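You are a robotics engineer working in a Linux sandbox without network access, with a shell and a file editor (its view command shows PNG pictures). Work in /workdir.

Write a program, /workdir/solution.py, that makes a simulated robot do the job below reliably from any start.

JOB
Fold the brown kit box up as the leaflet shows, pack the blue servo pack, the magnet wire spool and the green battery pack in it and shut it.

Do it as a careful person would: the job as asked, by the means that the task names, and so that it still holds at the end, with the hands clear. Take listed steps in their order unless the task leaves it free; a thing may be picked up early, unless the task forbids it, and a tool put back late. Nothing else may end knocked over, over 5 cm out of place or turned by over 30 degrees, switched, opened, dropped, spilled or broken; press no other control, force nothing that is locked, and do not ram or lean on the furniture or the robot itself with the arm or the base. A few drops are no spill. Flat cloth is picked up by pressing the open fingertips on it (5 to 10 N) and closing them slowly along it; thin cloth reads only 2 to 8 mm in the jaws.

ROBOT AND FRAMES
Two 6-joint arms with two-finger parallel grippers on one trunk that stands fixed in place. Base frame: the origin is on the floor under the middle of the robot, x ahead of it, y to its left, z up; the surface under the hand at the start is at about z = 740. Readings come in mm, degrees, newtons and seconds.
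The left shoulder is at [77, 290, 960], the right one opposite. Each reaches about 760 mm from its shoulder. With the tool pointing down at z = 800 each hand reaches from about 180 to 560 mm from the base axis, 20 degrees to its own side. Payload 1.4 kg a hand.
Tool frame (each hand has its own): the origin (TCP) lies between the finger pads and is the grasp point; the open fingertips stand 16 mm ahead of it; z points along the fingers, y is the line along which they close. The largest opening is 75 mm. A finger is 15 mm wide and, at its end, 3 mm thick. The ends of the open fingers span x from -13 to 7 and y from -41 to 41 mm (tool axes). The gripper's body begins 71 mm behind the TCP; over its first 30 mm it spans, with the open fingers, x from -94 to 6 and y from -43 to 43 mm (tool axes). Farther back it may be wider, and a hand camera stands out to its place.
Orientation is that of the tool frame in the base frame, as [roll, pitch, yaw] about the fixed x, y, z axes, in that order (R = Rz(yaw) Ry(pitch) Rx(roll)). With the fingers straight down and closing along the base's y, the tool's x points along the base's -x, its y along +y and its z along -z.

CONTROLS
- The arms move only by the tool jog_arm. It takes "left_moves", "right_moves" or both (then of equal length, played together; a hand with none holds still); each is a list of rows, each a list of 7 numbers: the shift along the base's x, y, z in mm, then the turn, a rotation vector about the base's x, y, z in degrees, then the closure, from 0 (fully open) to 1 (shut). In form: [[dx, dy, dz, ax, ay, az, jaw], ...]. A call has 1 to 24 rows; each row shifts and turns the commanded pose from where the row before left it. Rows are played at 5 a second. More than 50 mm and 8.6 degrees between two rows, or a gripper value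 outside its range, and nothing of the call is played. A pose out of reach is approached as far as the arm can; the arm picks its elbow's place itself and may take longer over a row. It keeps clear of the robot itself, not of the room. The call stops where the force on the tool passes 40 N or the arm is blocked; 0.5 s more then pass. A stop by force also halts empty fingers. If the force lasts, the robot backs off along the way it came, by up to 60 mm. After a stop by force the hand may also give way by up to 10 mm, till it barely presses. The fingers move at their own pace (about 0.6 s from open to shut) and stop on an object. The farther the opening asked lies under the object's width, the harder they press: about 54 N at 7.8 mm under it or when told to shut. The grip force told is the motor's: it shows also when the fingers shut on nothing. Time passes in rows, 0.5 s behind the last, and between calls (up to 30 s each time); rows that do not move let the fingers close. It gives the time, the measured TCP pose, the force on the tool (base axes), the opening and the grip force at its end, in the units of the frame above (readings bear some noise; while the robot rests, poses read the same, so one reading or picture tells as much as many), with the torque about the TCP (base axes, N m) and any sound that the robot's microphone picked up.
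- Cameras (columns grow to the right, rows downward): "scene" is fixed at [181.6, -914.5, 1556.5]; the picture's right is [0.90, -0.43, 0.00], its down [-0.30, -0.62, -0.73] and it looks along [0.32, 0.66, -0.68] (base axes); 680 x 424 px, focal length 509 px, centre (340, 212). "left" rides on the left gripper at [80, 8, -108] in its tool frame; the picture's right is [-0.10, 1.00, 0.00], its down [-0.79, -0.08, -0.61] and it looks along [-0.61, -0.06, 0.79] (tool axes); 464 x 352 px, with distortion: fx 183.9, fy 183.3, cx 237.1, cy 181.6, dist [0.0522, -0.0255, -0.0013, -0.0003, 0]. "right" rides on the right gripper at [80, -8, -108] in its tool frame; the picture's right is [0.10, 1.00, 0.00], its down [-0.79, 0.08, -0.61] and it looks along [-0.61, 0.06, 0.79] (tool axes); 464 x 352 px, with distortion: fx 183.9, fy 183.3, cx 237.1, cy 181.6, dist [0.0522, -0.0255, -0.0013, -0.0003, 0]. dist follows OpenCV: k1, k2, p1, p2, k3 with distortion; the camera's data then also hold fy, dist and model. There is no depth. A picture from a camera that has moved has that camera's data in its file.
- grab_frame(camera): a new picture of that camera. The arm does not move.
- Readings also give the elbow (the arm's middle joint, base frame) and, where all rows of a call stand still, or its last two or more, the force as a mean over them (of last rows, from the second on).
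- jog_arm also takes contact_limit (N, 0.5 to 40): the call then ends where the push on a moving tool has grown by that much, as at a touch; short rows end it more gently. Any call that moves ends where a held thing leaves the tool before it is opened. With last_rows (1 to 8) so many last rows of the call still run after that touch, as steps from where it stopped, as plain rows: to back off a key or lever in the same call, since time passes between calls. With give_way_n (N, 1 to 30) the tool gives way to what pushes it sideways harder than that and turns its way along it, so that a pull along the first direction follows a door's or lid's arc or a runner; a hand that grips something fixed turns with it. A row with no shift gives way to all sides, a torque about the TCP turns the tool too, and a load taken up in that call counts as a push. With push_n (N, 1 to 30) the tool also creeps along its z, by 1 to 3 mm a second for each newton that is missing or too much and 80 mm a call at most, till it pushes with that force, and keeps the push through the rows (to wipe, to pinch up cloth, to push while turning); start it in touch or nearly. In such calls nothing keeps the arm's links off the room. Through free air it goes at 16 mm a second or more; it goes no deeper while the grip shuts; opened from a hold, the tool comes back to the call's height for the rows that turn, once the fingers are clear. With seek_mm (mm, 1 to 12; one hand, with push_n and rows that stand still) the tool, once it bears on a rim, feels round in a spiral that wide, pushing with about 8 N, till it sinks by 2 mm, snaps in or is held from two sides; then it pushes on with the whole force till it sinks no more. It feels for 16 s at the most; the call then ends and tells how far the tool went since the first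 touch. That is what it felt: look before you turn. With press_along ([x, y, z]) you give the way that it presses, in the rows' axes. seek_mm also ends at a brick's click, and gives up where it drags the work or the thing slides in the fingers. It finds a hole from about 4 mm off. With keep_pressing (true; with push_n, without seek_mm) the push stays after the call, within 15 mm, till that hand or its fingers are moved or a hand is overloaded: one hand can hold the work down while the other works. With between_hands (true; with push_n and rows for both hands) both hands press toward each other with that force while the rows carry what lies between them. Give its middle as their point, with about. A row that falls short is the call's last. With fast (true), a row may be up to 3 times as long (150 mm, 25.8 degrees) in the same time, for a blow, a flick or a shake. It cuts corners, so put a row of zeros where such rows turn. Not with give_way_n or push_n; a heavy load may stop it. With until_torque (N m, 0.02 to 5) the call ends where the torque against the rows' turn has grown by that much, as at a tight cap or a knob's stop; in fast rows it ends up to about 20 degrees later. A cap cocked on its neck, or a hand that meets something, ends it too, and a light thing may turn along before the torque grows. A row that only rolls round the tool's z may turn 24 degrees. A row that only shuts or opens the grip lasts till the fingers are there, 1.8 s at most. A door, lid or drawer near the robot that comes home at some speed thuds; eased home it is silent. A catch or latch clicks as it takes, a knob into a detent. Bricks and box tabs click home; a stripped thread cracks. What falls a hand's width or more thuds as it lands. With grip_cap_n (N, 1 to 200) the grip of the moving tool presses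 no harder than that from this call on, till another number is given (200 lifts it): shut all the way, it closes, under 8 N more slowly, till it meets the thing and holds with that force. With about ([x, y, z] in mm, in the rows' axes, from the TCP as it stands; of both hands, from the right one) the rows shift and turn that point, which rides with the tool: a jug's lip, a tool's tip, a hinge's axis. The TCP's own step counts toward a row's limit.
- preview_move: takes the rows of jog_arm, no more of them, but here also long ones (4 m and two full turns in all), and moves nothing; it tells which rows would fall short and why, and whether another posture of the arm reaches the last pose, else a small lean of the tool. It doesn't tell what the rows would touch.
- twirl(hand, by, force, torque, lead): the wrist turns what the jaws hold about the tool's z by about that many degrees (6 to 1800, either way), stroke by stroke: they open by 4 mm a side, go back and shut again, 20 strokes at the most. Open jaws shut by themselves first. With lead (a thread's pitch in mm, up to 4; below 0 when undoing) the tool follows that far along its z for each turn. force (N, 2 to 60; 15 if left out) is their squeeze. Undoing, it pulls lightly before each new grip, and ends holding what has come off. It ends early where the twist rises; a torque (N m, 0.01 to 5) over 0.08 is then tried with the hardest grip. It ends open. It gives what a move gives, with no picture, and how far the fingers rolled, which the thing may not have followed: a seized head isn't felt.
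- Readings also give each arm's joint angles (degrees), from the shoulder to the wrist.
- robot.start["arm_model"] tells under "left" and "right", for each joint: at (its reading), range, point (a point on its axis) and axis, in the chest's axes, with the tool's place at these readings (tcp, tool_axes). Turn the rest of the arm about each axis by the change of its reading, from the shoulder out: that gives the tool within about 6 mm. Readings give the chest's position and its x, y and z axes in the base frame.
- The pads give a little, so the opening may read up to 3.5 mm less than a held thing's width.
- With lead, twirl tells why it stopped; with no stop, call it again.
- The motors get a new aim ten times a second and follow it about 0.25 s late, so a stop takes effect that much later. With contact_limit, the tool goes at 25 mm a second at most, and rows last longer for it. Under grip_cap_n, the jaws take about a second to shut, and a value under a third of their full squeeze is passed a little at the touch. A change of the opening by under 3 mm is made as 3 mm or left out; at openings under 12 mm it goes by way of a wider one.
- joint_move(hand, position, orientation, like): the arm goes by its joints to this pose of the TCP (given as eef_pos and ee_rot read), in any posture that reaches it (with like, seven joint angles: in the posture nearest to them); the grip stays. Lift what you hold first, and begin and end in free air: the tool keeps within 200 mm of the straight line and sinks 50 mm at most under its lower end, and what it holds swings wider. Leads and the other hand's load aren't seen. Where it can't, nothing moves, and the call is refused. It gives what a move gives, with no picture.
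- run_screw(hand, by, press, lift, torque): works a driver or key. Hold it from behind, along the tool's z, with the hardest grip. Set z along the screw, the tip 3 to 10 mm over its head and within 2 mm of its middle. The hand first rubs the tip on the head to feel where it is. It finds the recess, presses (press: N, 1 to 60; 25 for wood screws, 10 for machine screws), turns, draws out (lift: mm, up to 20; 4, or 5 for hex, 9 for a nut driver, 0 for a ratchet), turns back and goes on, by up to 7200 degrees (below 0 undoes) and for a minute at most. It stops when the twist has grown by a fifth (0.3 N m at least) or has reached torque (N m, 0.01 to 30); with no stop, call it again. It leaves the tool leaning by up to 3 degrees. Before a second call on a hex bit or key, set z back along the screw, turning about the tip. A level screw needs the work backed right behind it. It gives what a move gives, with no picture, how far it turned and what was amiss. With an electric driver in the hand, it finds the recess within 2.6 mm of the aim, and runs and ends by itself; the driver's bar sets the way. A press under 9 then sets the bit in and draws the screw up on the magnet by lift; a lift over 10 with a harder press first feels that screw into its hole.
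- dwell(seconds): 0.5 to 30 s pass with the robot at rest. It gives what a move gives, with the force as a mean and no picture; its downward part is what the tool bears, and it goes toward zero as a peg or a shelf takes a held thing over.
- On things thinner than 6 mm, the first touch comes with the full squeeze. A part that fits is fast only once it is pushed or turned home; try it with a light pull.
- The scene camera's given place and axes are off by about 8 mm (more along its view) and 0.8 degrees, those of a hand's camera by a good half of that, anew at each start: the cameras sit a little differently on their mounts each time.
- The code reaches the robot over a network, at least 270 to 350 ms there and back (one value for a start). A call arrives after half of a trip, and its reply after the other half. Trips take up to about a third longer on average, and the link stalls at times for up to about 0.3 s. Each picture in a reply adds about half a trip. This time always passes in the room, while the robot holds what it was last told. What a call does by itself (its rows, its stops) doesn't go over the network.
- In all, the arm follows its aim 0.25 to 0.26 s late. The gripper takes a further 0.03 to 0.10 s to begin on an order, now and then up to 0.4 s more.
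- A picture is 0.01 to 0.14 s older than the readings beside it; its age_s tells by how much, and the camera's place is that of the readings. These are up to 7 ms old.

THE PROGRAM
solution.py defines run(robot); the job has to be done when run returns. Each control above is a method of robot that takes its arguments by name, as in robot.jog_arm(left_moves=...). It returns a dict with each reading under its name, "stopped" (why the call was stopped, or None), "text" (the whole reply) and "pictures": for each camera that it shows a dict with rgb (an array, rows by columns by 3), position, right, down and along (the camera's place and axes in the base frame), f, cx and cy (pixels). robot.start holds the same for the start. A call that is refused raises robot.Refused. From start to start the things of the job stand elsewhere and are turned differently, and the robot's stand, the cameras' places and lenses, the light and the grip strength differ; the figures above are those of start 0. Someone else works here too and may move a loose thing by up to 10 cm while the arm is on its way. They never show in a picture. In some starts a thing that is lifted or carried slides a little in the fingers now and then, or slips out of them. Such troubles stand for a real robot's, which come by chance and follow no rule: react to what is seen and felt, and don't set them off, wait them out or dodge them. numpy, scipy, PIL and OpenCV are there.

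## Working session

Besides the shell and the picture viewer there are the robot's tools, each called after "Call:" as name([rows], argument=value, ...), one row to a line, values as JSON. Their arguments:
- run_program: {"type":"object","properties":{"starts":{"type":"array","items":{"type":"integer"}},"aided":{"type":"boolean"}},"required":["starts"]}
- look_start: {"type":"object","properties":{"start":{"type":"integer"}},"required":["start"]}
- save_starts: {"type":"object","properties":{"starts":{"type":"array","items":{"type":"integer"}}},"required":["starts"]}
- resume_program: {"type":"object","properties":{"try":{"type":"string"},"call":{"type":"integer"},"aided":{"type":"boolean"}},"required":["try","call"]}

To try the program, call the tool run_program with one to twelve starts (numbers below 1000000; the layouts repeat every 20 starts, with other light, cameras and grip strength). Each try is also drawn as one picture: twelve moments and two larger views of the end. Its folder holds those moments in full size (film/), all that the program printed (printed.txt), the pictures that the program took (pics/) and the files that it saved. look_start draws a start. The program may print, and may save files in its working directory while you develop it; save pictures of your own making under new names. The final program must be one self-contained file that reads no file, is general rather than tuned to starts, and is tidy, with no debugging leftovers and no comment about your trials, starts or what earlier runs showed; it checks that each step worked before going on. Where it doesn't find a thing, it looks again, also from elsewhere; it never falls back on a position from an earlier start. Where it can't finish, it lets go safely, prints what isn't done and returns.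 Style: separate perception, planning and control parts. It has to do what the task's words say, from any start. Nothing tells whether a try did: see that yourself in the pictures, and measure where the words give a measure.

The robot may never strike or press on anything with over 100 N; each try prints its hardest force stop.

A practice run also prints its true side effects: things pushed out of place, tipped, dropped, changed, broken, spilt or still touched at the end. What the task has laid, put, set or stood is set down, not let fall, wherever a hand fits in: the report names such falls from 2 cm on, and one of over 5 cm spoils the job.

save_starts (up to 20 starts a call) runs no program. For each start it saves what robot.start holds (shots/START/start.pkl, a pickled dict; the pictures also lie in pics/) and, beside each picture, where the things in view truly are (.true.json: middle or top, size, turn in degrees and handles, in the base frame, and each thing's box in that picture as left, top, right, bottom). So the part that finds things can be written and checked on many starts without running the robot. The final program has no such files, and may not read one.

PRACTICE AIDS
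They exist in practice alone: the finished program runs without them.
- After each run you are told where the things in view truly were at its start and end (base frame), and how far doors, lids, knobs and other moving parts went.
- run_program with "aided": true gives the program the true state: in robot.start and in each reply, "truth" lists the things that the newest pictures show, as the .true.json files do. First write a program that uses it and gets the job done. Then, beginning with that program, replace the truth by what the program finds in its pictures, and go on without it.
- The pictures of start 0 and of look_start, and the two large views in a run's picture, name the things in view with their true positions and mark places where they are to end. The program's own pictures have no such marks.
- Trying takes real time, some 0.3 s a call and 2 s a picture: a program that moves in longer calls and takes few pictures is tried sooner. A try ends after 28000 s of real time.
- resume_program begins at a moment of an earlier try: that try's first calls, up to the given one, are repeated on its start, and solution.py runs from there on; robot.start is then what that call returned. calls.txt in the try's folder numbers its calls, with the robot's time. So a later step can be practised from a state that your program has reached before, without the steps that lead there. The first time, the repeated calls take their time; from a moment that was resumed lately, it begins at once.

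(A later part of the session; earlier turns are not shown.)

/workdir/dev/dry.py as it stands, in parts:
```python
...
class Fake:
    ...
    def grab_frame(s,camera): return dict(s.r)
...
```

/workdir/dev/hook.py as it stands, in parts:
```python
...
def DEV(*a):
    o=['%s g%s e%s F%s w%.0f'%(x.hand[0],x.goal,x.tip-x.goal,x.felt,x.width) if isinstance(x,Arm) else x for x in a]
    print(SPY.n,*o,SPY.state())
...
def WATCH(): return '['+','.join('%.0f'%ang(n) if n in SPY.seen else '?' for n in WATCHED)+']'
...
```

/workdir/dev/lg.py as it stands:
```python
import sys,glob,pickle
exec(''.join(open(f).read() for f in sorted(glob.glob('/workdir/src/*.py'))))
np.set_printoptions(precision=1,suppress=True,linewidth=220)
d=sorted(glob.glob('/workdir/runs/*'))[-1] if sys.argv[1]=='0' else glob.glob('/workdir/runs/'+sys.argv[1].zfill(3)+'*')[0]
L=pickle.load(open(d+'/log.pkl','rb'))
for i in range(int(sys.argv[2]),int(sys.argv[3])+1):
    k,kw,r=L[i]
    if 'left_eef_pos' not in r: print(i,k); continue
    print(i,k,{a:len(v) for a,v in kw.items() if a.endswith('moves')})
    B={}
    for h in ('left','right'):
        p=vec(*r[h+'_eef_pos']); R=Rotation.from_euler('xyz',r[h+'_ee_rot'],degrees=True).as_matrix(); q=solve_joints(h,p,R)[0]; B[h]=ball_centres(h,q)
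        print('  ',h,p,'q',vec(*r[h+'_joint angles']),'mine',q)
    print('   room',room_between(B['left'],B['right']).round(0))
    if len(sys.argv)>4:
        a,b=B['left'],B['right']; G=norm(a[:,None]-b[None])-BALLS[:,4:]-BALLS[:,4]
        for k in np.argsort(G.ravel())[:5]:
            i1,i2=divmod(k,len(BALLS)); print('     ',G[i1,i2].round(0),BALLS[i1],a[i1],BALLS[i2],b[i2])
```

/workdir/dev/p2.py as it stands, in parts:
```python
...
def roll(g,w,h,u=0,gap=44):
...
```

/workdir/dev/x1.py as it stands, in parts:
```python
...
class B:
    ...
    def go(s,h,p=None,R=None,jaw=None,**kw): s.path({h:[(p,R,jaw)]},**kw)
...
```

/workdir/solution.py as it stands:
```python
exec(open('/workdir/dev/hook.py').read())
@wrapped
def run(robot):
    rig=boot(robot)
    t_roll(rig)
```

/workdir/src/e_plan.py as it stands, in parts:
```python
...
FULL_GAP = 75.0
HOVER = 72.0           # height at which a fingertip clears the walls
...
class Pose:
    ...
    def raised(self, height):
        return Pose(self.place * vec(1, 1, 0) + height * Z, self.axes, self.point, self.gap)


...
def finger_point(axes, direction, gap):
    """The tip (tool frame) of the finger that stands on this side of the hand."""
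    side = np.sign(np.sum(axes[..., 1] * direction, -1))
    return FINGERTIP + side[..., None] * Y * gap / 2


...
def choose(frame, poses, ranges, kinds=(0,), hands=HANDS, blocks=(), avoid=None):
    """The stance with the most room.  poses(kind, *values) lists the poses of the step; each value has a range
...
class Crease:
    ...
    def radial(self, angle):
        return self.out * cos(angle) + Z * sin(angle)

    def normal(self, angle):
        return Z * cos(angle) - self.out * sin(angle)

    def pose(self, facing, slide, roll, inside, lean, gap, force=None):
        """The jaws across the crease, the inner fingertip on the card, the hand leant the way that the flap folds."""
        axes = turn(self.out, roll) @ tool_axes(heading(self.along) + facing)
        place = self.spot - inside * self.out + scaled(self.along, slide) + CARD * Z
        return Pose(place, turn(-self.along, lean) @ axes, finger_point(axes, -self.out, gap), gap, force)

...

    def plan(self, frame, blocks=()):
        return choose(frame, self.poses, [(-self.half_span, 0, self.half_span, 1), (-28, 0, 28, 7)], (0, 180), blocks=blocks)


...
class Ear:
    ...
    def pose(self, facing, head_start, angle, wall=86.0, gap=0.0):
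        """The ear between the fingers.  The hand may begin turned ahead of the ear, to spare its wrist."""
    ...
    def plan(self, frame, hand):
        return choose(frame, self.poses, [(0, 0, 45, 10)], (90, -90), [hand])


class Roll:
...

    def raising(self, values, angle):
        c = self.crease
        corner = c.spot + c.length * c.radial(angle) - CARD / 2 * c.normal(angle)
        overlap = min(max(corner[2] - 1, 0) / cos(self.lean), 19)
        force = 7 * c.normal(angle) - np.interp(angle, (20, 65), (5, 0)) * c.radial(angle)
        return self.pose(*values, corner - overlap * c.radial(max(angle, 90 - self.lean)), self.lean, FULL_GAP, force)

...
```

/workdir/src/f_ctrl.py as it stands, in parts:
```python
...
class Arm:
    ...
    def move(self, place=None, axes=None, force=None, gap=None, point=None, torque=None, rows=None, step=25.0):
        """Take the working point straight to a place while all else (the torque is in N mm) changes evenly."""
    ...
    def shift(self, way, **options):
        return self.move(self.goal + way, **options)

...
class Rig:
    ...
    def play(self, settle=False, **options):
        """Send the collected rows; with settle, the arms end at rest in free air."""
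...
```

```bash
cd /workdir; cat src/f_ctrl.py src/g_job.py
```

```text
# =====================================================================================================
# Control: soft arms that are steered by a place and a force
# =====================================================================================================

REST = {"left": (vec(290, 345, 925), tool_axes(0)), "right": (vec(290, -345, 925), tool_axes(0))}
SHORTFALL_LIMIT = 15.0


class Stopped(Exception):
    """The robot ended a move early or could not follow it."""


class Arm:
    """Collects the rows of one arm.  Places, axes and forces are given in self.frame, the box frame as this
    arm's own camera last saw it.  The aim is set off from the goal by what friction and the force take."""

    def __init__(self, rig, hand):
        self.rig, self.hand = rig, hand
        self.frame = BASE
        self.point = FINGERTIP
        self.gap = FULL_GAP
        self.lag_up, self.lag_down = JOINT_FRICTION.copy(), -JOINT_FRICTION
        self.take_up()

    def take_up(self, command=None):
        """Start anew from the measured pose."""
        self.position, self.axes = self.measured()
        self.command = command or (self.position, self.axes)
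        self.q = solve_joints(self.hand, self.position, self.axes)[0]
        self.lag = solve_joints(self.hand, *self.command)[0] - self.q
        self.force, self.torque, self.rows, self.unsure = ZERO, ZERO, [], False

    def measured(self):
        reading = self.rig.reading
        axes = Rotation.from_euler("xyz", reading[self.hand + "_ee_rot"], degrees=True).as_matrix()
        return vec(*reading[self.hand + "_eef_pos"]), axes

    @property
    def tip(self):
        position, axes = self.measured()
        return self.frame.from_base(position + axes @ self.point)

    @property
    def attitude(self):
        return self.frame.axes.T @ self.measured()[1]

    @property
    def goal(self):
        return self.frame.from_base(self.position + self.axes @ self.point)

    @property
    def width(self):
        return self.rig.reading[self.hand + "_gripper_width"]

    @property
    def felt(self):
        return self.frame.axes.T @ vec(*self.rig.reading[self.hand + "_contact_force"])

    def move(self, place=None, axes=None, force=None, gap=None, point=None, torque=None, rows=None, step=25.0):
        """Take the working point straight to a place while all else (the torque is in N mm) changes evenly."""
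        start = (self.position + self.axes @ self.point, self.force, self.torque, self.point, self.gap)
        end = (None if place is None else self.frame.to_base(place), None if force is None else self.frame.axes @ force,
               None if torque is None else self.frame.axes @ torque, point, gap)
        change = [0 * a if b is None else b - a for a, b in zip(start, end)]
        axes0, spin = self.axes, ZERO if axes is None else turn_of(self.frame.axes @ axes @ self.axes.T)
        rows = rows or int(np.ceil(max(norm(change[0]) / step, norm(spin) / 6, norm(change[1]) / 8, 1)))
        for share in np.arange(1, rows + 1) / rows:
            place, self.force, self.torque, self.point, self.gap = (a + share * b for a, b in zip(start, change))
            self.axes = turn(spin, share) @ axes0
            self.position = place - self.axes @ self.point
            self.add_row(solve_joints(self.hand, self.position, self.axes)[0])
        return self

    def go(self, pose, **options):
        return self.move(pose.place, pose.axes, **{"force": pose.push, "gap": pose.gap, "point": pose.point, **options})

    def jaws(self, gap):
        """From the next row on, ask for this opening."""
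        self.gap = float(np.clip(gap, 0, FULL_GAP))
        return self

    def shift(self, way, **options):
        return self.move(self.goal + way, **options)

    def glide(self, q):
        """Go to a posture by the joints."""
        start = self.q
        position, axes = tcp_pose(self.hand, q)
        rows = int(np.ceil(max(norm(position - self.position) / 34, np.abs(q - start).max() / 7.5, 1)))
        for share in np.arange(1, rows + 1) / rows:
            self.add_row(start + (q - start) * share)
        self.position, self.axes = position, axes
        return self

    def wait(self, rows):
        return self.move(rows=rows)

    def add_row(self, q):
        self.lag = np.clip(self.lag + 6 * (q - self.q), self.lag_down, self.lag_up)
        self.q = q
        push = deflection(self.hand, q, self.position + self.axes @ self.point, self.force, self.torque)
        lead = norm(tcp_pose(self.hand, q + self.lag + push)[0] - tcp_pose(self.hand, q)[0])
        self.rows.append((*tcp_pose(self.hand, q + self.lag + push * min(1, MOST_LEAD / (lead + 1))), np.clip(1 - self.gap / FULL_GAP, 0, 1)))

    def learn_friction(self):
        """After a free move, fit the allowance for friction and sag to where the joints came to rest."""
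        lag = self.q + self.lag - solve_joints(self.hand, *self.measured())[0]
        up, down = self.lag >= self.lag_up - 1e-6, self.lag <= self.lag_down + 1e-6
        miss = np.clip(np.where(up, lag - self.lag_up, np.where(down, lag - self.lag_down, 0)), -1, 1)
        self.lag_down = self.lag_down + np.where(down, 0.7, 0.25) * miss
        self.lag_up = np.maximum(self.lag_up + np.where(up, 0.7, 0.25) * miss, self.lag_down + 0.2)


class Rig:
    """The two arms and their link to the robot."""

    def __init__(self, robot):
        self.robot, self.reading = robot, robot.start
        self.arms = {hand: Arm(self, hand) for hand in SHOULDER}

    def __getitem__(self, hand):
        return self.arms[hand]

    def line_up(self):
        """Let the arm with fewer rows wait, so that the next rows of both begin together."""
        count = max(len(arm.rows) for arm in self.arms.values())
        for arm in self.arms.values():
            arm.rows += [arm.rows[-1] if arm.rows else (*arm.command, 1 - arm.gap / FULL_GAP)] * (count - len(arm.rows))

    def play(self, settle=False, **options):
        """Send the collected rows; with settle, the arms end at rest in free air."""
        arms = [arm for arm in self.arms.values() if arm.rows]
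        if not arms:
            return
        moves = {arm.hand: [] for arm in arms}
        for k in range(max(len(arm.rows) for arm in arms) + 2 * settle):
            steps = {}
            for arm in arms:
                position, axes, closure = arm.rows[min(k, len(arm.rows) - 1)]
                steps[arm.hand] = position - arm.command[0], turn_of(axes @ arm.command[1].T), closure
                arm.command = position, axes
            parts = int(np.ceil(max(1, *[max(norm(way) / 49, norm(spin) / 8.5) for way, spin, _ in steps.values()])))
            for hand, (way, spin, closure) in steps.items():
                moves[hand] += [[float(v) for v in (*way / parts, *spin / parts, closure)]] * parts
        for arm in arms:
            arm.rows = []
        for k in range(0, len(moves[arms[0].hand]), 24):
            self.reading = self.robot.jog_arm(**{hand + "_moves": rows[k:k + 24] for hand, rows in moves.items()}, **options)
            if self.reading["stopped"]:
                for arm in arms:
                    arm.take_up()
                raise Stopped(self.reading["stopped"])
            for arm in arms:
                self.check_reach(arm)
        for arm in arms:
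            if settle and not arm.force.any() and not arm.unsure:
                arm.learn_friction()

    def check_reach(self, arm):
        notes = [str(note) for key, note in self.reading.items() if key.startswith(arm.hand + " hand out of reach")]
        if notes:
            arm.unsure = True
            if max(map(float, re.findall(r"short by ([\d.]+) mm", notes[0])), default=0) > SHORTFALL_LIMIT:
                raise Stopped("the %s hand fell short: %s" % (arm.hand, notes[0]))

    def pin_command(self, arm):
        """Make the robot's commanded pose known again; the arm has to be in free air."""
        position, axes = arm.measured()
        position = position + 5 * Z
        orientation = Rotation.from_matrix(axes).as_euler("xyz", degrees=True)
        self.reading = self.robot.joint_move(hand=arm.hand, position=position.tolist(), orientation=orientation.tolist())
        arm.take_up((position, axes))

    def travel(self, arm, pose):
        """Carry a hand through free air to a pose in its frame, around the other arm."""
        if arm.unsure:
            self.pin_command(arm)
        arm.point, arm.gap = pose.point, pose.gap
        goal, room = solve_joints(arm.hand, arm.frame.to_base(pose.place - pose.axes @ pose.point), arm.frame.axes @ pose.axes)
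        other = self[other_hand(arm.hand)]
        balls = ball_centres(other.hand, solve_joints(other.hand, *other.command)[0])
        rest = solve_joints(arm.hand, *REST[arm.hand])[0]
        middle = (arm.q + goal) / 2
        via = [middle + vec(0, -10, 0, 10, 0, 0), (middle + rest) / 2, np.r_[(goal + rest)[:3] / 2, goal[3:]], rest]
        route = plan_route(arm.hand, arm.q, goal, balls, via)
        if room < -8 or route is None:
            raise Stopped("the %s hand finds no way to its place" % arm.hand)
        for q in route:
            arm.glide(q)
        self.play(settle=True)

    def rest(self, *arms):
        for arm in arms:
            position, axes = REST[arm.hand]
            self.travel(arm, Pose(arm.frame.from_base(position), arm.frame.axes.T @ axes, ZERO, FULL_GAP))


# =====================================================================================================
# The steps of the job
# =====================================================================================================

FAR_SIDE = Crease("far side", vec(84, 0, 0), X, 49.5, 45, 139)
NEAR_SIDE = Crease("near side", vec(-84, 0, 0), -X, 49.5, 45, 139)
FAR_WING = Crease("far wing", vec(79.5, -208, 0), X, 41.5, 18, 162)
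NEAR_WING = Crease("near wing", vec(-79.5, -208, 0), -X, 41.5, 18, 162)
FLAP = Crease("flap", vec(0, -262.7, 0), -Y, 40, 35, 168)
INNER = Crease("inner wall", vec(0, 127, 0), Y, 49, 12, 178)
EARS = [Ear("far front ear", 1, 1), Ear("near front ear", -1, 1), Ear("far back ear", 1, -1), Ear("near back ear", -1, -1)]
PRESS, SIDE_PUSH, SQUEEZE = 24.0, 6.0, 12.0


def pinch_path(c, inside, start):
    """Leans and openings that take a flap up between a planted fingertip and the other finger's pad.  The edge
    has to stick to the pad until the flap is so steep that closing alone pushes it over."""
    angle = np.arange(start, c.overfold + 1.0)
    x, z = inside + c.length * cos(angle), c.length * sin(angle)
    gap = np.sqrt(np.maximum(x * x + z * z - z[0] ** 2, 1))
    lean = np.degrees(np.arctan2(z, x) - np.arctan2(z[0], gap))
    steep = np.flatnonzero((angle - lean > 50) & (lean <= 42))
    if not len(steep):
        keep = lean <= 42
        return angle[keep], lean[keep], gap[keep]
    k = steep[0]
    top = 48 if c.overfold < 145 else max(lean[k], 30)
    lean[k:] = np.linspace(lean[k], top, len(angle) - k)
    between = angle - lean
    on_pad = inside * cos(lean) + c.length * cos(between) + CARD * sin(between)
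    gap[k:] = np.where(between < 90, on_pad, (inside * sin(angle) + CARD) / np.maximum(sin(between), 0.3))[k:]
    return angle, lean, np.minimum.accumulate(gap)


class Hands:
    """What the hands can do with the card."""

    def __init__(self, rig):
        self.rig = rig

    def press_down(self, hand, pose):
        arm = self.rig[hand]
        self.rig.travel(arm, pose.raised(HOVER))
        arm.move(pose.place + 22 * Z).move(pose.place, step=10).move(force=pose.push)
        self.rig.play()
        return arm

    def withdraw(self, *arms):
        for arm in arms:
            arm.move(force=ZERO, torque=ZERO).shift(max(HOVER - arm.goal[2], 10) * Z)
            self.rig.play()

    def pinch_up(self, c, stance, start):
        """One stroke on a flap that stands at the angle start."""
        rig, arm = self.rig, self.rig[stance.hand]
        reach = max(c.length * cos(start), 0) + CARD * sin(start)
        inside = 10 if start < 8 else min(FULL_GAP - 8 - reach, c.length + 4)
        angles, leans, gaps = pinch_path(c, inside, start)
        at = lambda lean, gap, force=None: c.pose(*stance.values, inside, lean, gap, force)
        wide = min(inside + reach + 10, FULL_GAP)
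        landing = at(-2, wide)
        arm.go(landing.raised(max(arm.goal[2], 20))).go(landing.raised(15)).go(landing, step=7).wait(1)
        arm.move(force=-PRESS * Z - SIDE_PUSH * c.out, torque=8 * wide * c.along)
        arm.jaws(gaps[0] - 6).move(point=at(0, gaps[0]).point, rows=4)
        rig.play(grip_cap_n=SQUEEZE)
        slope = np.degrees(np.arcsin(arm.attitude[2, 1])) * np.sign(arm.attitude[:, 1] @ c.out)
        found = arm.width - gaps[0] if start < 55 else 0
        DEV(c.panel, 'start %.0f inside %.0f found %.1f slope %.0f to %.0f/%.0f' % (start, inside, found, slope, angles[-1], leans[-1]), WATCH())
        arm.move(torque=-330 * c.along, rows=1)
        way = np.cumsum(np.maximum(np.diff(leans, prepend=0) / 4.5, -np.diff(gaps, prepend=gaps[0]) / 5))
        for step in np.linspace(0, way[-1], int(way[-1]) + 2)[1:]:
            angle, lean, gap = (np.interp(step, way, values) for values in (angles, leans, gaps))
            gap += np.interp(angle, (70, 130), (found, 0))
            force = np.interp(angle, (70, 130), (1, 0.7)) * (2 - PRESS) * Z - np.interp(angle, (70, 130), (1, 0.3)) * SIDE_PUSH * c.out
            arm.go(at(lean + slope * (1 - lean / 60), gap, force), gap=gap - 2 - min(0.06 * lean, 2) * (angle < 100), rows=1)
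        arm.wait(8 if angles[-1] > 120 else 1)
        rig.play()
        DEV('   top', 'w%.0f/%.0f' % (arm.width, gap), WATCH())
        rest = 0.62 * (angles[-1] - 13)
        gap = min(inside + max(c.length * cos(rest), 0) + 12, FULL_GAP)
        arm.go(at(lean * 0.8, max(arm.width + 7, gap - 15), -9 * Z), torque=ZERO, rows=3)
        arm.go(at(6, gap).raised(8), rows=5).go(at(0, gap).raised(HOVER))
        rig.play(settle=True, grip_cap_n=200)

    def fold_ear(self, ear, stance, wall):
        rig, arm = self.rig, self.rig[stance.hand]
        head_start = float(stance.values[1])
        fork = 22 + 0.45 * head_start
        at = lambda angle, wall=86.0, gap=0.0: ear.pose(*stance.values, angle, wall, gap)
        above = at(0, 88, fork)
        above.place = at(0, wall).place + ear.side * 2 * X
        arm.go(above.raised(60)).go(above, step=14)
        arm.go(at(head_start / 2, 86, fork / 3), rows=2).go(at(head_start), rows=2).wait(2)
        rig.play(grip_cap_n=25)
        DEV(ear.panel, arm, WATCH())
        for angle in np.linspace(head_start, EAR_OVERFOLD, int((EAR_OVERFOLD - head_start) / 7.5) + 2)[1:]:
            arm.go(at(angle), rows=1)
        arm.wait(4)
        rig.play()
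        DEV('   over', arm, WATCH())
        for angle in np.linspace(EAR_OVERFOLD, 86, 9)[1:]:
            arm.go(at(angle), rows=1)
        arm.go(at(84, 85, 26), rows=2).go(at(84, 87, 26).raised(HOVER - 5))
        rig.play(grip_cap_n=200)
        DEV('   done', WATCH())

    def roll_over(self, stance, start):
        rig, arm, roll, values = self.rig, self.rig[stance.hand], Roll(), stance.values
        first = roll.raising(values, start)
        beside = Pose(first.place + 12 * Y, first.axes, first.point, first.gap)
        arm.go(beside.raised(max(beside.place[2], 20))).go(beside, step=8).go(first, force=-4 * Y - 2 * Z, rows=3)
        rig.play()
        DEV('roll', arm, WATCH())
        for k, angle in enumerate(np.linspace(start, 90, int((90 - start) / 6) + 2)[1:]):
            arm.go(roll.raising(values, angle), rows=1)
            if k % 4 == 3: rig.play(); DEV('%.0f' % angle, arm, WATCH())
        rig.play(); DEV('up', arm, WATCH()); rig.robot.grab_frame(camera=arm.hand)
        for share, rows in ((1, 4), (1.5, 4), (2, 4), (2.5, 3), (3, 3)):
            arm.go(roll.tucking(values, share), rows=rows)
            rig.play(grip_cap_n=200); DEV(share, arm, WATCH())
        for gap in (24, 16, 11, 7, 0):
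            last = roll.tucking(values, 3)
            arm.move(gap=gap, point=finger_point(last.axes, Y, max(gap, 9)), force=-5 * Y - 3 * Z, rows=2)
            rig.play(); DEV('gap', gap, arm, rig.reading[arm.hand + '_finger_force'], WATCH())
        rig.robot.grab_frame(camera=arm.hand)
        arm.move(force=ZERO, rows=2).move(gap=24, rows=3).shift(60 * Z)
        rig.play(); DEV('released', WATCH())
```

```bash
cd /workdir; cat dev/hook.py; cat dev/dry.py; cat o; ls runs | tail -8
```

```text
"""development wrapper: builds the program from src/, logs, and offers the truth"""
import sys,glob,pickle,time
exec(''.join(open(f).read() for f in sorted(glob.glob('/workdir/src/*.py'))))
np.set_printoptions(precision=1,suppress=True,linewidth=220)
NAMES={'':'base','left side':'fs','right side':'ns','left front ear':'ffe','right front ear':'nfe','left back ear':'fbe','right back ear':'nbe','front wall':'fw','wall top':'wt','inner wall':'iw','back wall':'bw','lid':'lid','lid flap':'flap','left lid wing':'fwing','right lid wing':'nwing','inside':'inside'}
class Spy:
    def __init__(s,robot,strict=True):
        s.robot=robot; s.start=robot.start; s.Refused=robot.Refused; s.T={}; s.log=[]; s.n=0; s.strict=strict; s.take('start',{},robot.start)
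    def take(s,k,kw,r):
        s.seen={NAMES.get(t['name'].replace('brown kit box','').strip(),t['name']):t for t in r.get('truth',[])}; s.T.update(s.seen); s.log.append((k,kw,r)); s.time=r.get('time_s')
        ex=[(a,v) for a,v in r.items() if not any(a.endswith(x) for x in ['_pos','_rot','_force','_torque','_width',' angles','_elbow','position','axes',' force']) and a not in ('text','truth','pictures','time_s','arm_model','stopped') and v is not None and 'joints allow' not in a and 'so far' not in a]
        if ex and k in('jog_arm','joint_move','dwell'): print(s.n,'NOTE',str(ex)[:330])
        return r
    def __getattr__(s,k):
        def f(**kw):
            s.n+=1; return s.take(k,kw,getattr(s.robot,k)(**kw))
        return f
    def state(s):
        b=s.T.get('base'); 
        return ('B(%.0f,%.0f,%.0f)%.0f/%.0f '%(*b['centre'],wrap(b['yaw']+180),b['tilt']) if b else '')+' '.join('%s=%.0f'%(k,t['now']) for k,t in s.seen.items() if 'now' in t and abs(t['now'])>0.9)
SPY=None
def DEV(*a):
    o=['%s g%s e%s F%s w%.0f'%(x.hand[0],x.goal,x.tip-x.goal,x.felt,x.width) if isinstance(x,Arm) else x for x in a]
    print(SPY.n,*o,SPY.state())
def wrapped(f):
    def run(robot):
        global SPY
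        sys.stdout=open('out.txt','w',buffering=1); SPY=Spy(robot)
        try: f(SPY)
        except (Stopped,Failed) as e: print('ABORT',repr(e)[:300])
        finally:
            print('end',SPY.time); pickle.dump(SPY.log,open('log.pkl','wb'))
    return run
CORR={'left':vec(1,6,-1),'right':vec(1,1,-3)}
def true_frame(rig,cam='scene'):
    if cam and rig: rig.robot.grab_frame(camera=cam)
    b=SPY.T['base']; f=Frame(vec(*b['centre'][:2],740),wrap(b['yaw']+180))
    for h in CORR if rig else (): rig[h].frame=Frame(f.origin-CORR[h],f.yaw)
    return f
def desc(*st):
    return ' | '.join('%s %s room%.0f'%(s.hand[0],vec(*s.values),s.room) for s in st)
KEY={'far side':'fs','near side':'ns','far wing':'fwing','near wing':'nwing','flap':'flap','front':'fw','inner wall':'iw','far front ear':'ffe','near front ear':'nfe','far back ear':'fbe','near back ear':'nbe'}
WATCHED=[]
def ang(n): return SPY.T[n]['now'] if n in SPY.T else 0.
def WATCH(): return '['+','.join('%.0f'%ang(n) if n in SPY.seen else '?' for n in WATCHED)+']'
def boot(robot):
    rig=Rig(robot)
    for a in rig.arms.values(): a.unsure=True
    rig.rest(rig['left'],rig['right']); true_frame(rig); return rig
def LOOK(arm,*keys):
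    arm.rig.robot.grab_frame(camera=arm.hand); f=true_frame(None); arm.frame=Frame(f.origin-CORR[arm.hand],f.yaw); WATCHED[:]=keys
def t_crease(rig,c,blocks=(),enough=72,n=6):
    H=Hands(rig); st=c.plan(true_frame(rig,None),blocks); print(c.panel,desc(st)); arm=rig[st.hand]
    keys=[KEY[c.panel]]+['wt']*(c is INNER)
    rig.travel(arm,c.poses(*st.values)[0])
    for k in range(n):
        LOOK(arm,*keys); a=max(sum(map(ang,keys)),0)
        if a>=enough: break
        H.pinch_up(c,st,a)
    DEV('creased'); rig.rest(arm); true_frame(rig)
WALLS=[(82,97,-130,130,48),(-97,-82,-130,130,48)]
def t_ears(rig,ears,hand,hold,blocks):
    H=Hands(rig); f=true_frame(rig,None); sts=[e.plan(f,hand) for e in ears]; h=hold.plan(f,sts,blocks); print('ears',desc(*sts,h))
    holder=H.press_down(h.hand,hold.poses(*h.values)[1]); arm=rig[hand]
    for e,st in zip(ears,sts):
        k=KEY[e.panel]; rig.travel(arm,e.pose(*st.values,0,88,30).raised(HOVER-5)); LOOK(arm,k,k[0]+'s'); H.fold_ear(e,st,ang(k[0]+'s') or 79)
    rig.rest(arm); H.withdraw(holder); rig.rest(holder); true_frame(rig)
def why(st,frame,poses,blocks=(),avoid=None):
    for pose in poses(*st.values):
        hand=st.hand; tcp=pose.place-pose.axes@pose.point
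        q,room=solve_joints(hand,frame.to_base(tcp),frame.axes@pose.axes); aim=q+deflection(hand,q,frame.to_base(pose.place),frame.axes@pose.push)
        balls=ball_centres(hand,np.stack([aim,q])); fingers=tcp+apply(pose.axes,finger_outline(pose.gap))
        print('   q',q.round(0),'reach %.0f aimj %.0f'%(room+10,joint_room(aim)),'shelf',room_to_shelf(balls).round(0),'lead %.0f'%norm(tcp_pose(hand,aim)[0]-frame.to_base(tcp)),
          'fing %.0f balls %.0f'%(room_to_blocks(fingers,0,blocks),room_to_blocks(frame.from_base(balls[1][BEHIND_FINGERS]),BALLS[BEHIND_FINGERS,4],blocks)),
          '' if avoid is None else np.array([min(room_between(o,other).min() for o in balls) for other in avoid]).round(0))
BOXWALLS=[(82,95,-80,80,48),(-95,-82,-80,80,48),(25,95,-88,-70,56),(-95,-25,-88,-70,56)]
def t_roll(rig):
    H=Hands(rig); f=true_frame(rig,None); st=Roll().plan(f); hold=Hold(vec(0,-30,0),(25,12),20); h=hold.plan(f,[st],BOXWALLS); print('roll',desc(st,h))
    holder=H.press_down(h.hand,hold.poses(*h.values)[1]); arm=rig[st.hand]
    rig.travel(arm,Roll().poses(*st.values)[0]); LOOK(arm,'fw','wt','iw','ffe','nfe'); H.roll_over(st,ang('fw'))
    rig.rest(arm); H.withdraw(holder); rig.rest(holder); true_frame(rig); DEV('rolled')
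"""dry run of solution.py on an ideal fake robot: catches exceptions and unreachable poses"""
import sys,pickle,runpy,os,numpy as np
sys.path.insert(0,'/workdir/dev')
from x1 import *
class Fake:
    class Refused(Exception): pass
    def __init__(s,i):
        s.start=pickle.load(open(f'/workdir/shots/{i}/start.pkl','rb')); s.r={k:v for k,v in s.start.items()}
        from lay import layout
        s.r['truth']=s.start['truth']=list(layout(i).values()); s.r['stopped']=None
        s.r={k:v for k,v in s.r.items() if k!='arm_model'}
    def jog_arm(s,left_moves=None,right_moves=None,**kw):
        for h,m in (('left',left_moves),('right',right_moves)):
            for row in m or []:
                s.r[h+'_eef_pos']=list(np.add(s.r[h+'_eef_pos'],row[:3])); s.r[h+'_ee_rot']=list(Ro.from_matrix(vr(row[3:6])@eul(s.r[h+'_ee_rot'])).as_euler('xyz',degrees=True)); s.r[h+'_gripper_width']=75*(1-row[6])
        return dict(s.r)
    def joint_move(s,hand,position,orientation): s.r[hand+'_eef_pos']=position; s.r[hand+'_ee_rot']=orientation; return dict(s.r)
    def grab_frame(s,camera): return dict(s.r)
    def dwell(s,seconds): return dict(s.r)
os.makedirs('/tmp/dry',exist_ok=True); os.chdir('/tmp/dry'); so=sys.stdout
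runpy.run_path('/workdir/solution.py')['run'](Fake(15)); sys.stdout=so
L=open('out.txt').read().splitlines(); print(len(L),'lines'); print('\n'.join([l for l in L if 'UNREACH' in l][:8]))
#!/bin/bash
cat $(ls -d /workdir/runs/*|tail -${1:-1}|head -1)/out.txt
032_start15
033_start15
034_start15
035_start15
036_start15
037_start15
038_start15
039_start15
```

```bash
cd /workdir; cat runs/039_start15/out.txt; ls runs/039_start15 runs/039_start15/pics runs/039_start15/film; cat dev/sheet.py
```

```text
roll l [ 0.   0.1 -0.3] room24 | r [  0.  -10.1  -4.7  75.6 -18.7 -28. ] room17
10 roll l g[  0.1 122.    1. ] e[-1.8 -1.7  0.8] F[2.  4.8 0.3] w75 [17,1,82,72,79] B(359,90,741)-2/0 iw=82 fw=17 nbe=78 ffe=72 nfe=79 ns=78 fbe=74 fs=79
11 34 l g[  0.1 110.7  17.4] e[ -2.9 -12.3   5.6] F[ 0.8  3.1 -5.2] w75 [48,1,82,75,79] B(359,90,741)-2/0 iw=82 fw=48 nbe=78 ffe=75 nfe=79 ns=78 fbe=74 fs=76
12 57 l g[ 0.1 96.6 32.3] e[-1.6 -9.   4.3] F[ 0.3  3.3 -6.1] w75 [75,1,82,84,85] B(359,90,741)-2/0 iw=82 fw=75 nbe=78 ffe=84 nfe=85 ns=76 fbe=74 fs=73
13 79 l g[ 0.1 83.2 38.4] e[-0.9 -6.5  2.7] F[ 1.2  5.9 -3.8] w75 [92,0,74,100,95] B(359,90,741)-2/0 iw=74 fw=92 nbe=78 ffe=100 nfe=95 ns=76 fbe=74 fs=74
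14 up l g[ 0.1 75.8 39.4] e[-1.  -1.5  1.9] F[ 2.1  7.4 -1.7] w75 [94,0,74,103,105] B(359,90,741)-2/0 iw=74 fw=94 nbe=78 ffe=103 nfe=105 ns=76 fbe=74 fs=74
16 1 l g[ 0.1 76.  39. ] e[ 1.3 -4.2  3.4] F[-1.5  5.4  3.9] w44 [95,0,74,112,116] B(360,88,741)-4/0 iw=74 fw=95 nbe=78 ffe=112 nfe=116 ns=75 fbe=74 fs=74
17 1.5 l g[ 0.1 76.  37.5] e[ 2.  -7.1  7. ] F[-1.3  8.8  5.7] w41 [97,4,74,120,127] B(360,88,741)-4/0 iw=74 wt=4 fw=97 nbe=78 ffe=120 nfe=127 ns=75 fbe=74 fs=73
18 2 l g[ 0.1 76.  36. ] e[  2.5 -10.6  18.7] F[-3.1  9.5 16.4] w37 [98,7,72,122,127] B(360,88,741)-4/0 iw=72 wt=7 fw=98 nbe=78 ffe=122 ns=74 nfe=127 fbe=74 fs=74
19 2.5 l g[ 0.1 76.  24.5] e[  2.2 -12.4  28.8] F[ 0.3  6.6 23.2] w35 [98,8,73,124,127] B(360,88,741)-4/0 iw=73 wt=8 fw=98 nbe=78 ffe=124 ns=74 nfe=127 fbe=74 fs=75
20 3 l g[ 0.1 76.  13. ] e[  2.4 -13.6  39.9] F[-1.   6.3 28.2] w34 [97,8,74,124,127] B(360,88,741)-4/0 iw=74 wt=8 fw=97 nbe=78 ffe=124 ns=74 nfe=127 fbe=74 fs=75
21 gap 24 l g[ 0.1 76.  13. ] e[  3.5 -12.6  40.3] F[-0.2  2.7 24. ] w26 11.0 [97,9,73,125,128] B(360,88,741)-4/0 iw=73 wt=9 fw=97 nbe=78 ffe=125 ns=75 nfe=128 fbe=74 fs=76
22 gap 16 l g[ 0.1 76.  13. ] e[  4.1 -12.6  41.3] F[ 1.7  1.2 22.9] w17 3.7 [97,8,74,126,128] B(360,88,741)-4/0 wt=8 iw=74 fw=97 nbe=78 ffe=126 ns=75 nfe=128 fbe=74 fs=75
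23 gap 11 l g[ 0.1 76.  13. ] e[  4.2 -12.9  41.4] F[ 1.5  2.6 22.7] w12 2.6 [98,8,74,126,128] B(360,88,741)-4/0 wt=8 iw=74 fw=98 nbe=78 ffe=126 ns=75 nfe=128 fbe=74 fs=75
24 gap 7 l g[ 0.1 76.  13. ] e[  4.2 -12.2  41.4] F[ 1.5  2.  22.8] w7 4.7 [98,8,74,127,129] B(360,88,741)-4/0 wt=8 iw=74 fw=98 nbe=78 ffe=127 ns=75 nfe=129 fbe=74 fs=75
25 gap 0 l g[ 0.1 76.  13. ] e[ 4.1 -9.8 41.4] F[ 0.3  4.7 23. ] w0 39.7 [98,7,74,130,131] B(360,88,741)-4/0 wt=7 iw=74 fw=98 nbe=78 ffe=130 ns=74 nfe=131 fbe=74 fs=74
27 released [68,2,85,82,82] B(361,88,741)-4/0 iw=85 wt=2 nbe=78 fw=68 ns=74 ffe=82 nfe=82 fbe=74 fs=74
31 rolled B(361,88,741)-4/0 wt=2 iw=82 nfe=80 flap=91 fw=56 ffe=77 nwing=71
end None
runs/039_start15:
calls.txt
film
film.png
log.pkl
out.txt
pics
printed.txt
solution.py

runs/039_start15/film:
00_462s.png
01_488s.png
02_516s.png
03_546s.png
04_577s.png
05_608s.png
06_641s.png
07_641s.png
08_647s.png
09_681s.png
10_694s.png
11_694s.png

runs/039_start15/pics:
341_scene.json
341_scene.png
346_scene.json
346_scene.png
350_left.json
350_left.png
356_left.json
356_left.png
368_left.json
368_left.png
373_scene.json
373_scene.png
import cv2, numpy as np, glob, sys, os
def last(): return sorted(glob.glob('/workdir/runs/*'))[-1]
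def sheet(run,cams='left,right,scene',i0=0,i1=999,cols=4,out='/workdir/view/a.png',crop=(90,60,400,320),w=464):
    ims=[]
    for p in sorted(glob.glob(run+'/pics/*.png')):
        n,c=os.path.basename(p)[:-4].split('_')
        if c not in cams or int(n)==0: continue
        im=cv2.imread(p)
        im=im[crop[1]:crop[3],crop[0]:crop[2]] if c=='scene' else im[::-1,::-1]
        im=cv2.resize(im,(w,w*352//464),interpolation=cv2.INTER_CUBIC)
        cv2.putText(im,n+c[0],(5,20),0,.6,(0,255,255),2); ims.append(im)
    ims=ims[i0:i1]
    while len(ims)%cols: ims.append(np.zeros_like(ims[0]))
    cv2.imwrite(out,np.vstack([np.hstack(ims[i:i+cols]) for i in range(0,len(ims),cols)]))
if __name__=='__main__':
    kw=eval('dict('+(sys.argv[1] if len(sys.argv)>1 else '')+')')
    run=kw.pop('run',None); run=last() if run is None else glob.glob('/workdir/runs/%03d_*'%run if isinstance(run,int) else '/workdir/runs/'+run)[0]
    sheet(run,**kw)
```

View /workdir/start0/pics/000_scene.png

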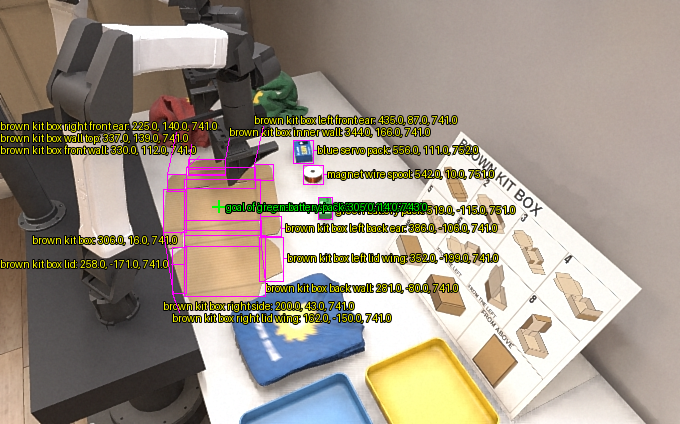

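```bash
cd /workdir; python dev/sheet.py "run=39,cams='left,scene',cols=3,w=620"
```

```text
(no output)
```

View /workdir/view/a.png

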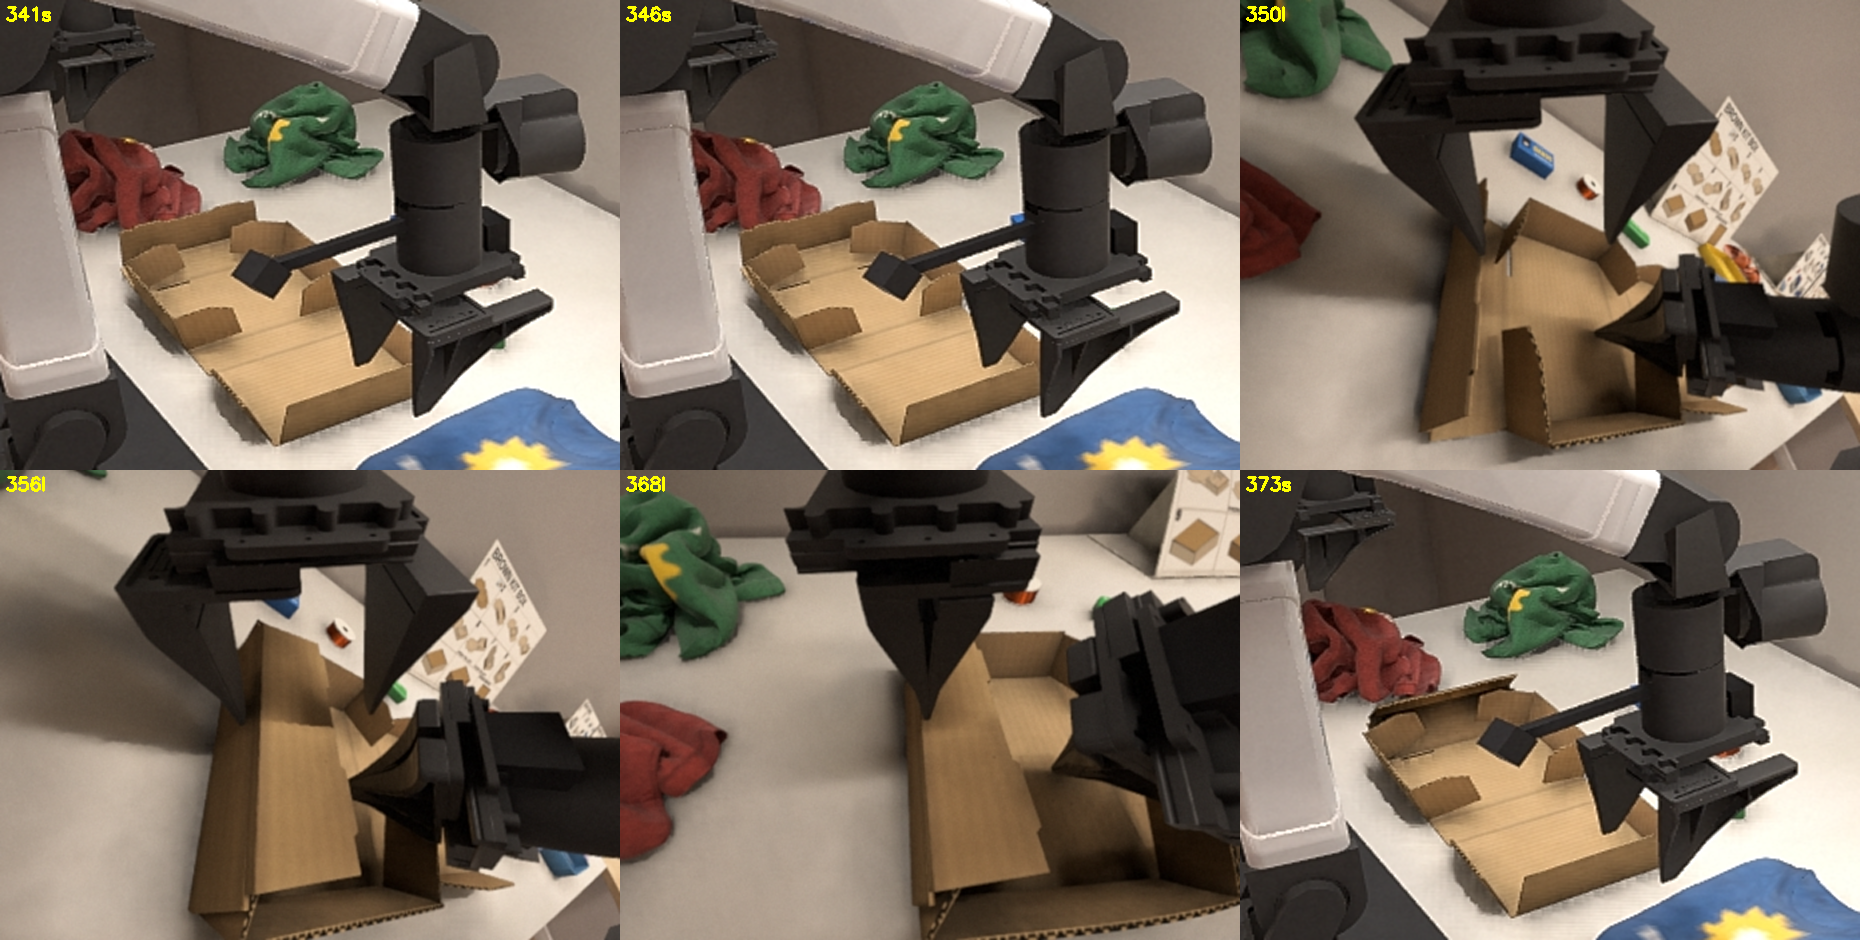

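```bash
cd /workdir; python - <<'E'
import re
p='src/e_plan.py'; s=open(p).read()
a=s.index("    def raising(self"); b=s.index("    def plan(self, frame, blocks=()):\n        return choose(frame, self.poses, [(-10, 0, 10, 4)")
s=s[:a]+'''    def raising(self, values, angle, extra=0.0):
        c = self.crease
        corner = c.spot + c.length * c.radial(angle) - CARD / 2 * c.normal(angle)
        overlap = min(max(corner[2] - 1, 0) / cos(self.lean), 26)
        force = (np.interp(angle, (20, 50, 80), (3.5, 4, 5.5)) + extra) * c.normal(angle) - np.interp(angle, (20, 65), (5, 1)) * c.radial(angle)
        return self.pose(*values, corner - overlap * c.radial(max(angle, 90 - self.lean)), self.lean, FULL_GAP, force)

    def tucking(self, values, share, extra=0.0):
        out, height, lean, gap, push, down = (np.interp(share, (0, 1, 2, 3, 4), steps) for steps in (
            (81, 81, 79, 77, 76), (31, 30, 29, 27, 20), (self.lean, self.lean, 20, 0, 0), (FULL_GAP, 52, 43, 35, 18),
            (5.5, 5.5, 4, 4, 5), (0, 1, 5, 7, 5)))
        return self.pose(*values, vec(0, out, height), lean, gap, -(push + extra) * Y - down * Z)

    def poses(self, *values):
        return [self.raising(values, 0).raised(HOVER), self.raising(values, 0), self.raising(values, 50),
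                self.tucking(values, 1), self.tucking(values, 4)]

'''+s[b:]
open(p,'w').write(s)
p='src/g_job.py'; s=open(p).read()
a=s.index("        for k, angle in enumerate(np.linspace(start, 90")
s=s[:a]+'''        extra, angle = 0.0, start
        for aim in (45, 65, 80, 80):
            for angle in np.linspace(angle, aim, int(abs(aim - angle) / 6) + 2)[1:]:
                arm.go(roll.raising(values, angle, extra), rows=1)
            rig.play()
            extra += np.clip(0.15 * (arm.goal - arm.tip) @ roll.crease.normal(angle), -1.5, 1.5)
            DEV('%.0f extra %.1f' % (angle, extra), arm, WATCH())
        rig.robot.grab_frame(camera=arm.hand)
        for share, rows in ((1, 4), (1.5, 3), (2, 3), (2.5, 3), (3, 3), (3.5, 3), (4, 3)):
            arm.go(roll.tucking(values, share, extra), rows=rows)
            rig.play(grip_cap_n=200); DEV(share, arm, WATCH())
            if share == 3: rig.robot.grab_frame(camera=arm.hand)
        for gap in (13, 9, 0):
            last = roll.tucking(values, 4)
            arm.move(gap=gap, point=finger_point(last.axes, Y, max(gap, 9)), force=-5 * Y - 3 * Z, rows=2)
            rig.play(); DEV('gap', gap, arm, rig.reading[arm.hand + '_finger_force'], WATCH())
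        rig.robot.grab_frame(camera=arm.hand)
        arm.move(force=-6 * Y - 15 * Z, rows=3)
        rig.play(); DEV('down', arm, WATCH())
        arm.move(force=ZERO, rows=2).move(gap=24, rows=3).shift(60 * Z)
        rig.play(); DEV('released', WATCH())
'''
open(p,'w').write(s)
E
sed -i "s/LOOK(arm,'fw','wt','iw','ffe','nfe')/LOOK(arm,'fw','wt','iw','ffe','nfe','fs','ns')/" dev/hook.py
sed -i "s/    print(SPY.n,\*o,SPY.state())/    print(SPY.n,*o,SPY.state()[:22] if any(str(x).startswith('[') for x in o) else SPY.state())/" dev/hook.py
python dev/dry.py; tail -3 /tmp/dry/out.txt
```

```text
20 lines

29 released [-0,-0,0,?,-0,?,-0] B(370,62,741)1/0 
33 rolled B(370,62,741)1/0 
end 0.0
```

Call:
resume_program(try="038_start15", call=283, aided=true)

```text
start 15: the program ran to its end; ended at 676 s after 20 calls; force stops 0; side effects: kit box is still touched; kit box front is still touched; kit box inner is still touched; picture: runs/040_start15/film.png
truly, at the start (base frame, mm): brown kit box middle [370.0, 62.0, 741.0], turned -179.0 degrees; blue servo pack middle [599.0, 108.0, 752.0], turned 80.0 degrees; brown kit box inside top [370.0, 60.0, 743.0], turned -179.0 degrees; magnet wire spool middle [598.0, -19.0, 751.0], turned 16.0 degrees; green battery pack middle [564.0, -115.0, 751.0], turned -117.0 degrees; brown kit box right lid wing middle [276.0, -137.0, 741.0], turned to 0.0 degrees (shut 90.0, open 0.0); brown kit box right front ear middle [259.0, 160.0, 741.0], turned to -0.0 degrees (shut 90.0, open 0.0); brown kit box front wall middle [368.0, 161.0, 741.0], turned to -0.0 degrees (shut 90.0, open 0.0); brown kit box lid middle [374.0, -132.0, 741.0], turned to 0.0 degrees (shut 90.0, open 0.0); brown kit box wall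 top middle [367.0, 189.0, 741.0], turned to -0.0 degrees (shut 90.0, open 0.0); brown kit box right side middle [261.0, 59.0, 741.0], turned to -0.0 degrees (shut 90.0, open 0.0); brown kit box right back ear middle [264.0, -39.0, 741.0], turned to 0.0 degrees (shut 90.0, open 0.0); brown kit box inner wall middle [367.0, 216.0, 741.0], turned to 0.0 degrees (shut 90.0, open 0.0); brown kit box back wall middle [372.0, -38.0, 741.0], turned to -0.0 degrees (shut 90.0, open 0.0); brown kit box lid flap middle [376.0, -221.0, 741.0], turned to 0.0 degrees (shut 90.0, open 0.0); brown kit box left lid wing middle [472.0, -133.0, 741.0], turned to 0.0 degrees (shut 90.0, open 0.0)
truly, at the end (base frame, mm): brown kit box middle [359.0, 89.0, 741.0], turned 178.0 degrees; blue servo pack middle [599.0, 108.0, 752.0], turned 80.0 degrees; brown kit box inside top [359.0, 87.0, 743.0], turned 178.0 degrees; magnet wire spool middle [598.0, -19.0, 751.0], turned 16.0 degrees; green battery pack middle [530.0, -125.0, 751.0], turned -122.0 degrees; brown kit box inner wall middle [361.0, 146.0, 780.0], turned to 128.8 degrees (shut 90.0, open 0.0); brown kit box wall top middle [362.0, 163.0, 794.0], turned to 7.3 degrees (shut 90.0, open 0.0); brown kit box front wall middle [362.0, 163.0, 766.0], turned to 90.4 degrees (shut 90.0, open 0.0); brown kit box right front ear middle [305.0, 163.0, 768.0], turned to 89.9 degrees (shut 90.0, open 0.0); brown kit box right back ear middle [296.0, 15.0, 768.0], turned to 77.7 degrees (shut 90.0, open 0.0); brown kit box back wall middle [354.0, -10.0, 742.0], turned to 0.1 degrees (shut 90.0, open 0.0); brown kit box right side middle [273.0, 93.0, 766.0], turned to 85.6 degrees (shut 90.0, open 0.0); brown kit box left back ear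 middle [414.0, 8.0, 767.0], turned to 74.1 degrees (shut 90.0, open 0.0); brown kit box left side middle [444.0, 85.0, 766.0], turned to 87.0 degrees (shut 90.0, open 0.0); brown kit box lid middle [350.0, -104.0, 742.0], turned to -0.1 degrees (shut 90.0, open 0.0); brown kit box right lid wing middle [265.0, -103.0, 759.0], turned to 71.0 degrees (shut 90.0, open 0.0)
truly, parts that move: brown kit box right lid wing turns from 90 (shut) to 0 (open) degrees: 0 at the start, 0 to 71 on the way, 71 at the end; brown kit box right front ear turns from 90 (shut) to 0 (open) degrees: -0 at the start, -0 to 91.2 on the way, 89.9 at the end; brown kit box front wall turns from 90 (shut) to 0 (open) degrees: -0 at the start, -0 to 90.4 on the way, 90.4 at the end; brown kit box lid turns from 90 (shut) to 0 (open) degrees: 0 at the start, -0.1 to 0 on the way, -0.1 at the end; brown kit box wall top turns from 90 (shut) to 0 (open) degrees: -0 at the start, -5.9 to 7.3 on the way, 7.3 at the end; brown kit box right side turns from 90 (shut) to 0 (open) degrees: -0 at the start, -0 to 90.5 on the way, 85.6 at the end; brown kit box right back ear turns from 90 (shut) to 0 (open) degrees: 0 at the start, 0 to 77.8 on the way, 77.7 at the end; brown kit box inner wall turns from 90 (shut) to 0 (open) degrees: 0 at the start, 0 to 128.8 on the way, 128.8 at the end
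```

```bash
cd /workdir; ./o
```

```text
roll l [ 0.   0.1 -0.3] room24 | r [  0.   -3.    9.7 -56.5 -13.8 -10.8] room15
10 roll l g[  0.1 121.7   1. ] e[-1.1 -2.2  0.4] F[ 1.6  2.5 -0.4] w75 [18,1,82,72,79,79,78] B(359,90,741)-2/0 iw=8
11 45 extra -0.3 l g[ 0.1 99.8 20.2] e[-3.2 -4.6 -2.1] F[ 2.4  3.5 -6.3] w75 [48,1,81,75,79,76,78] B(359,90,741)-2/0 iw=8
12 65 extra 0.7 l g[ 0.1 88.8 28.9] e[-2.4  3.3 -7.8] F[ 2.5  3.4 -7.9] w75 [54,1,81,77,79,75,78] B(359,90,741)-2/0 iw=8
13 80 extra 1.4 l g[ 0.1 81.2 31.6] e[-2.  4. -7.] F[ 1.   5.1 -5.4] w75 [71,1,81,83,84,74,76] B(359,90,741)-2/0 iw=8
14 80 extra 1.7 l g[ 0.1 81.2 31.6] e[-2.1  0.6 -6.1] F[ 0.2  4.9 -5.6] w75 [79,1,81,86,86,74,76] B(359,90,741)-2/0 iw=8
16 1 l g[ 0.1 81.  30. ] e[-2.4  3.5 -1.8] F[-1.7  5.9  4.3] w52 [75,-4,98,85,85,77,77] B(359,90,741)-2/0 iw=9
17 1.5 l g[ 0.1 80.  29.5] e[-1.8  1.4  1. ] F[-0.3  5.7  1.1] w50 [78,-6,104,90,91,78,78] B(359,89,741)-2/0 iw=1
18 2 l g[ 0.1 79.  29. ] e[-1.6  5.3  0.3] F[-1.4  6.4  2.4] w44 [73,-4,118,88,88,86,86] B(359,89,741)-2/0 iw=1
19 2.5 l g[ 0.1 78.  28. ] e[-2.1  2.1  1.4] F[-3.7  7.   6.3] w41 [80,-5,127,89,91,90,90] B(359,89,741)-2/0 iw=1
20 NOTE [('stopped in row 3 (left hand)', 'the held thing left the tool; the commanded pose is now the measured one')]
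ABORT Stopped('stopped in row 3 (left hand): the held thing left the tool; the commanded pose is now the measured one')
end 676.3
```

```bash
cd /workdir; python dev/lg.py 40 2>&1 | tail -4 | cut -c1-400; python - <<'E'
import pickle
L=pickle.load(open('/workdir/runs/040_start15/log.pkl','rb'))
print(L[-1][2]['text'][:1500])
print([(L[k][2].get('left_finger_force'),L[k][2].get('left_gripper_width')) for k in range(14,21)])
E
```

```text
  File "/workdir/dev/lg.py", line 6, in <module>
    for i in range(int(sys.argv[2]),int(sys.argv[3])+1):
                       ~~~~~~~~^^^
IndexError: list index out of range
time_s: 676.3
left_eef_pos: [361.1, 143.5, 782.4]
left_ee_rot: [-179.9, -0.4, 178.1]
left_contact_force: [-0.7, 0.7, 0.3]
left_ft_torque: [0.02, 0.01, -0.02]
left_gripper_width: 33.7
left_finger_force: 3.5
left_joint angles: [24.5, 36.7, 0.0, 103.4, 40.2, 89.8, 22.6]
left_elbow: [221.9, 226.1, 1172.1]
right_eef_pos: [348.3, 60.2, 759.6]
right_ee_rot: [162.8, -1.3, 122.0]
right_contact_force: [-0.6, -2.2, 3.8]
right_ft_torque: [-0.03, -0.02, 0.0]
right_gripper_width: 0.0
right_finger_force: 39.8
right_joint angles: [47.2, 41.0, 0.0, 105.4, 16.7, 93.2, 104.9]
right_elbow: [190.9, -158.0, 1159.2]
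left joints allow a turn about the tool's z of: [50.0, -80.0]
chest position: [-0.2, -0.2, 960.1]
chest axes: [[1.0, -0.0001, 0.0001], [0.0001, 1.0, 0.0001], [-0.0001, -0.0001, 1.0]]
stopped in row 3 (left hand): the held thing left the tool; the commanded pose is now the measured one
[(1.4, 75.0), (None, None), (14.6, 52.4), (29.4, 50.3), (14.3, 43.9), (27.3, 40.6), (3.5, 33.7)]
```

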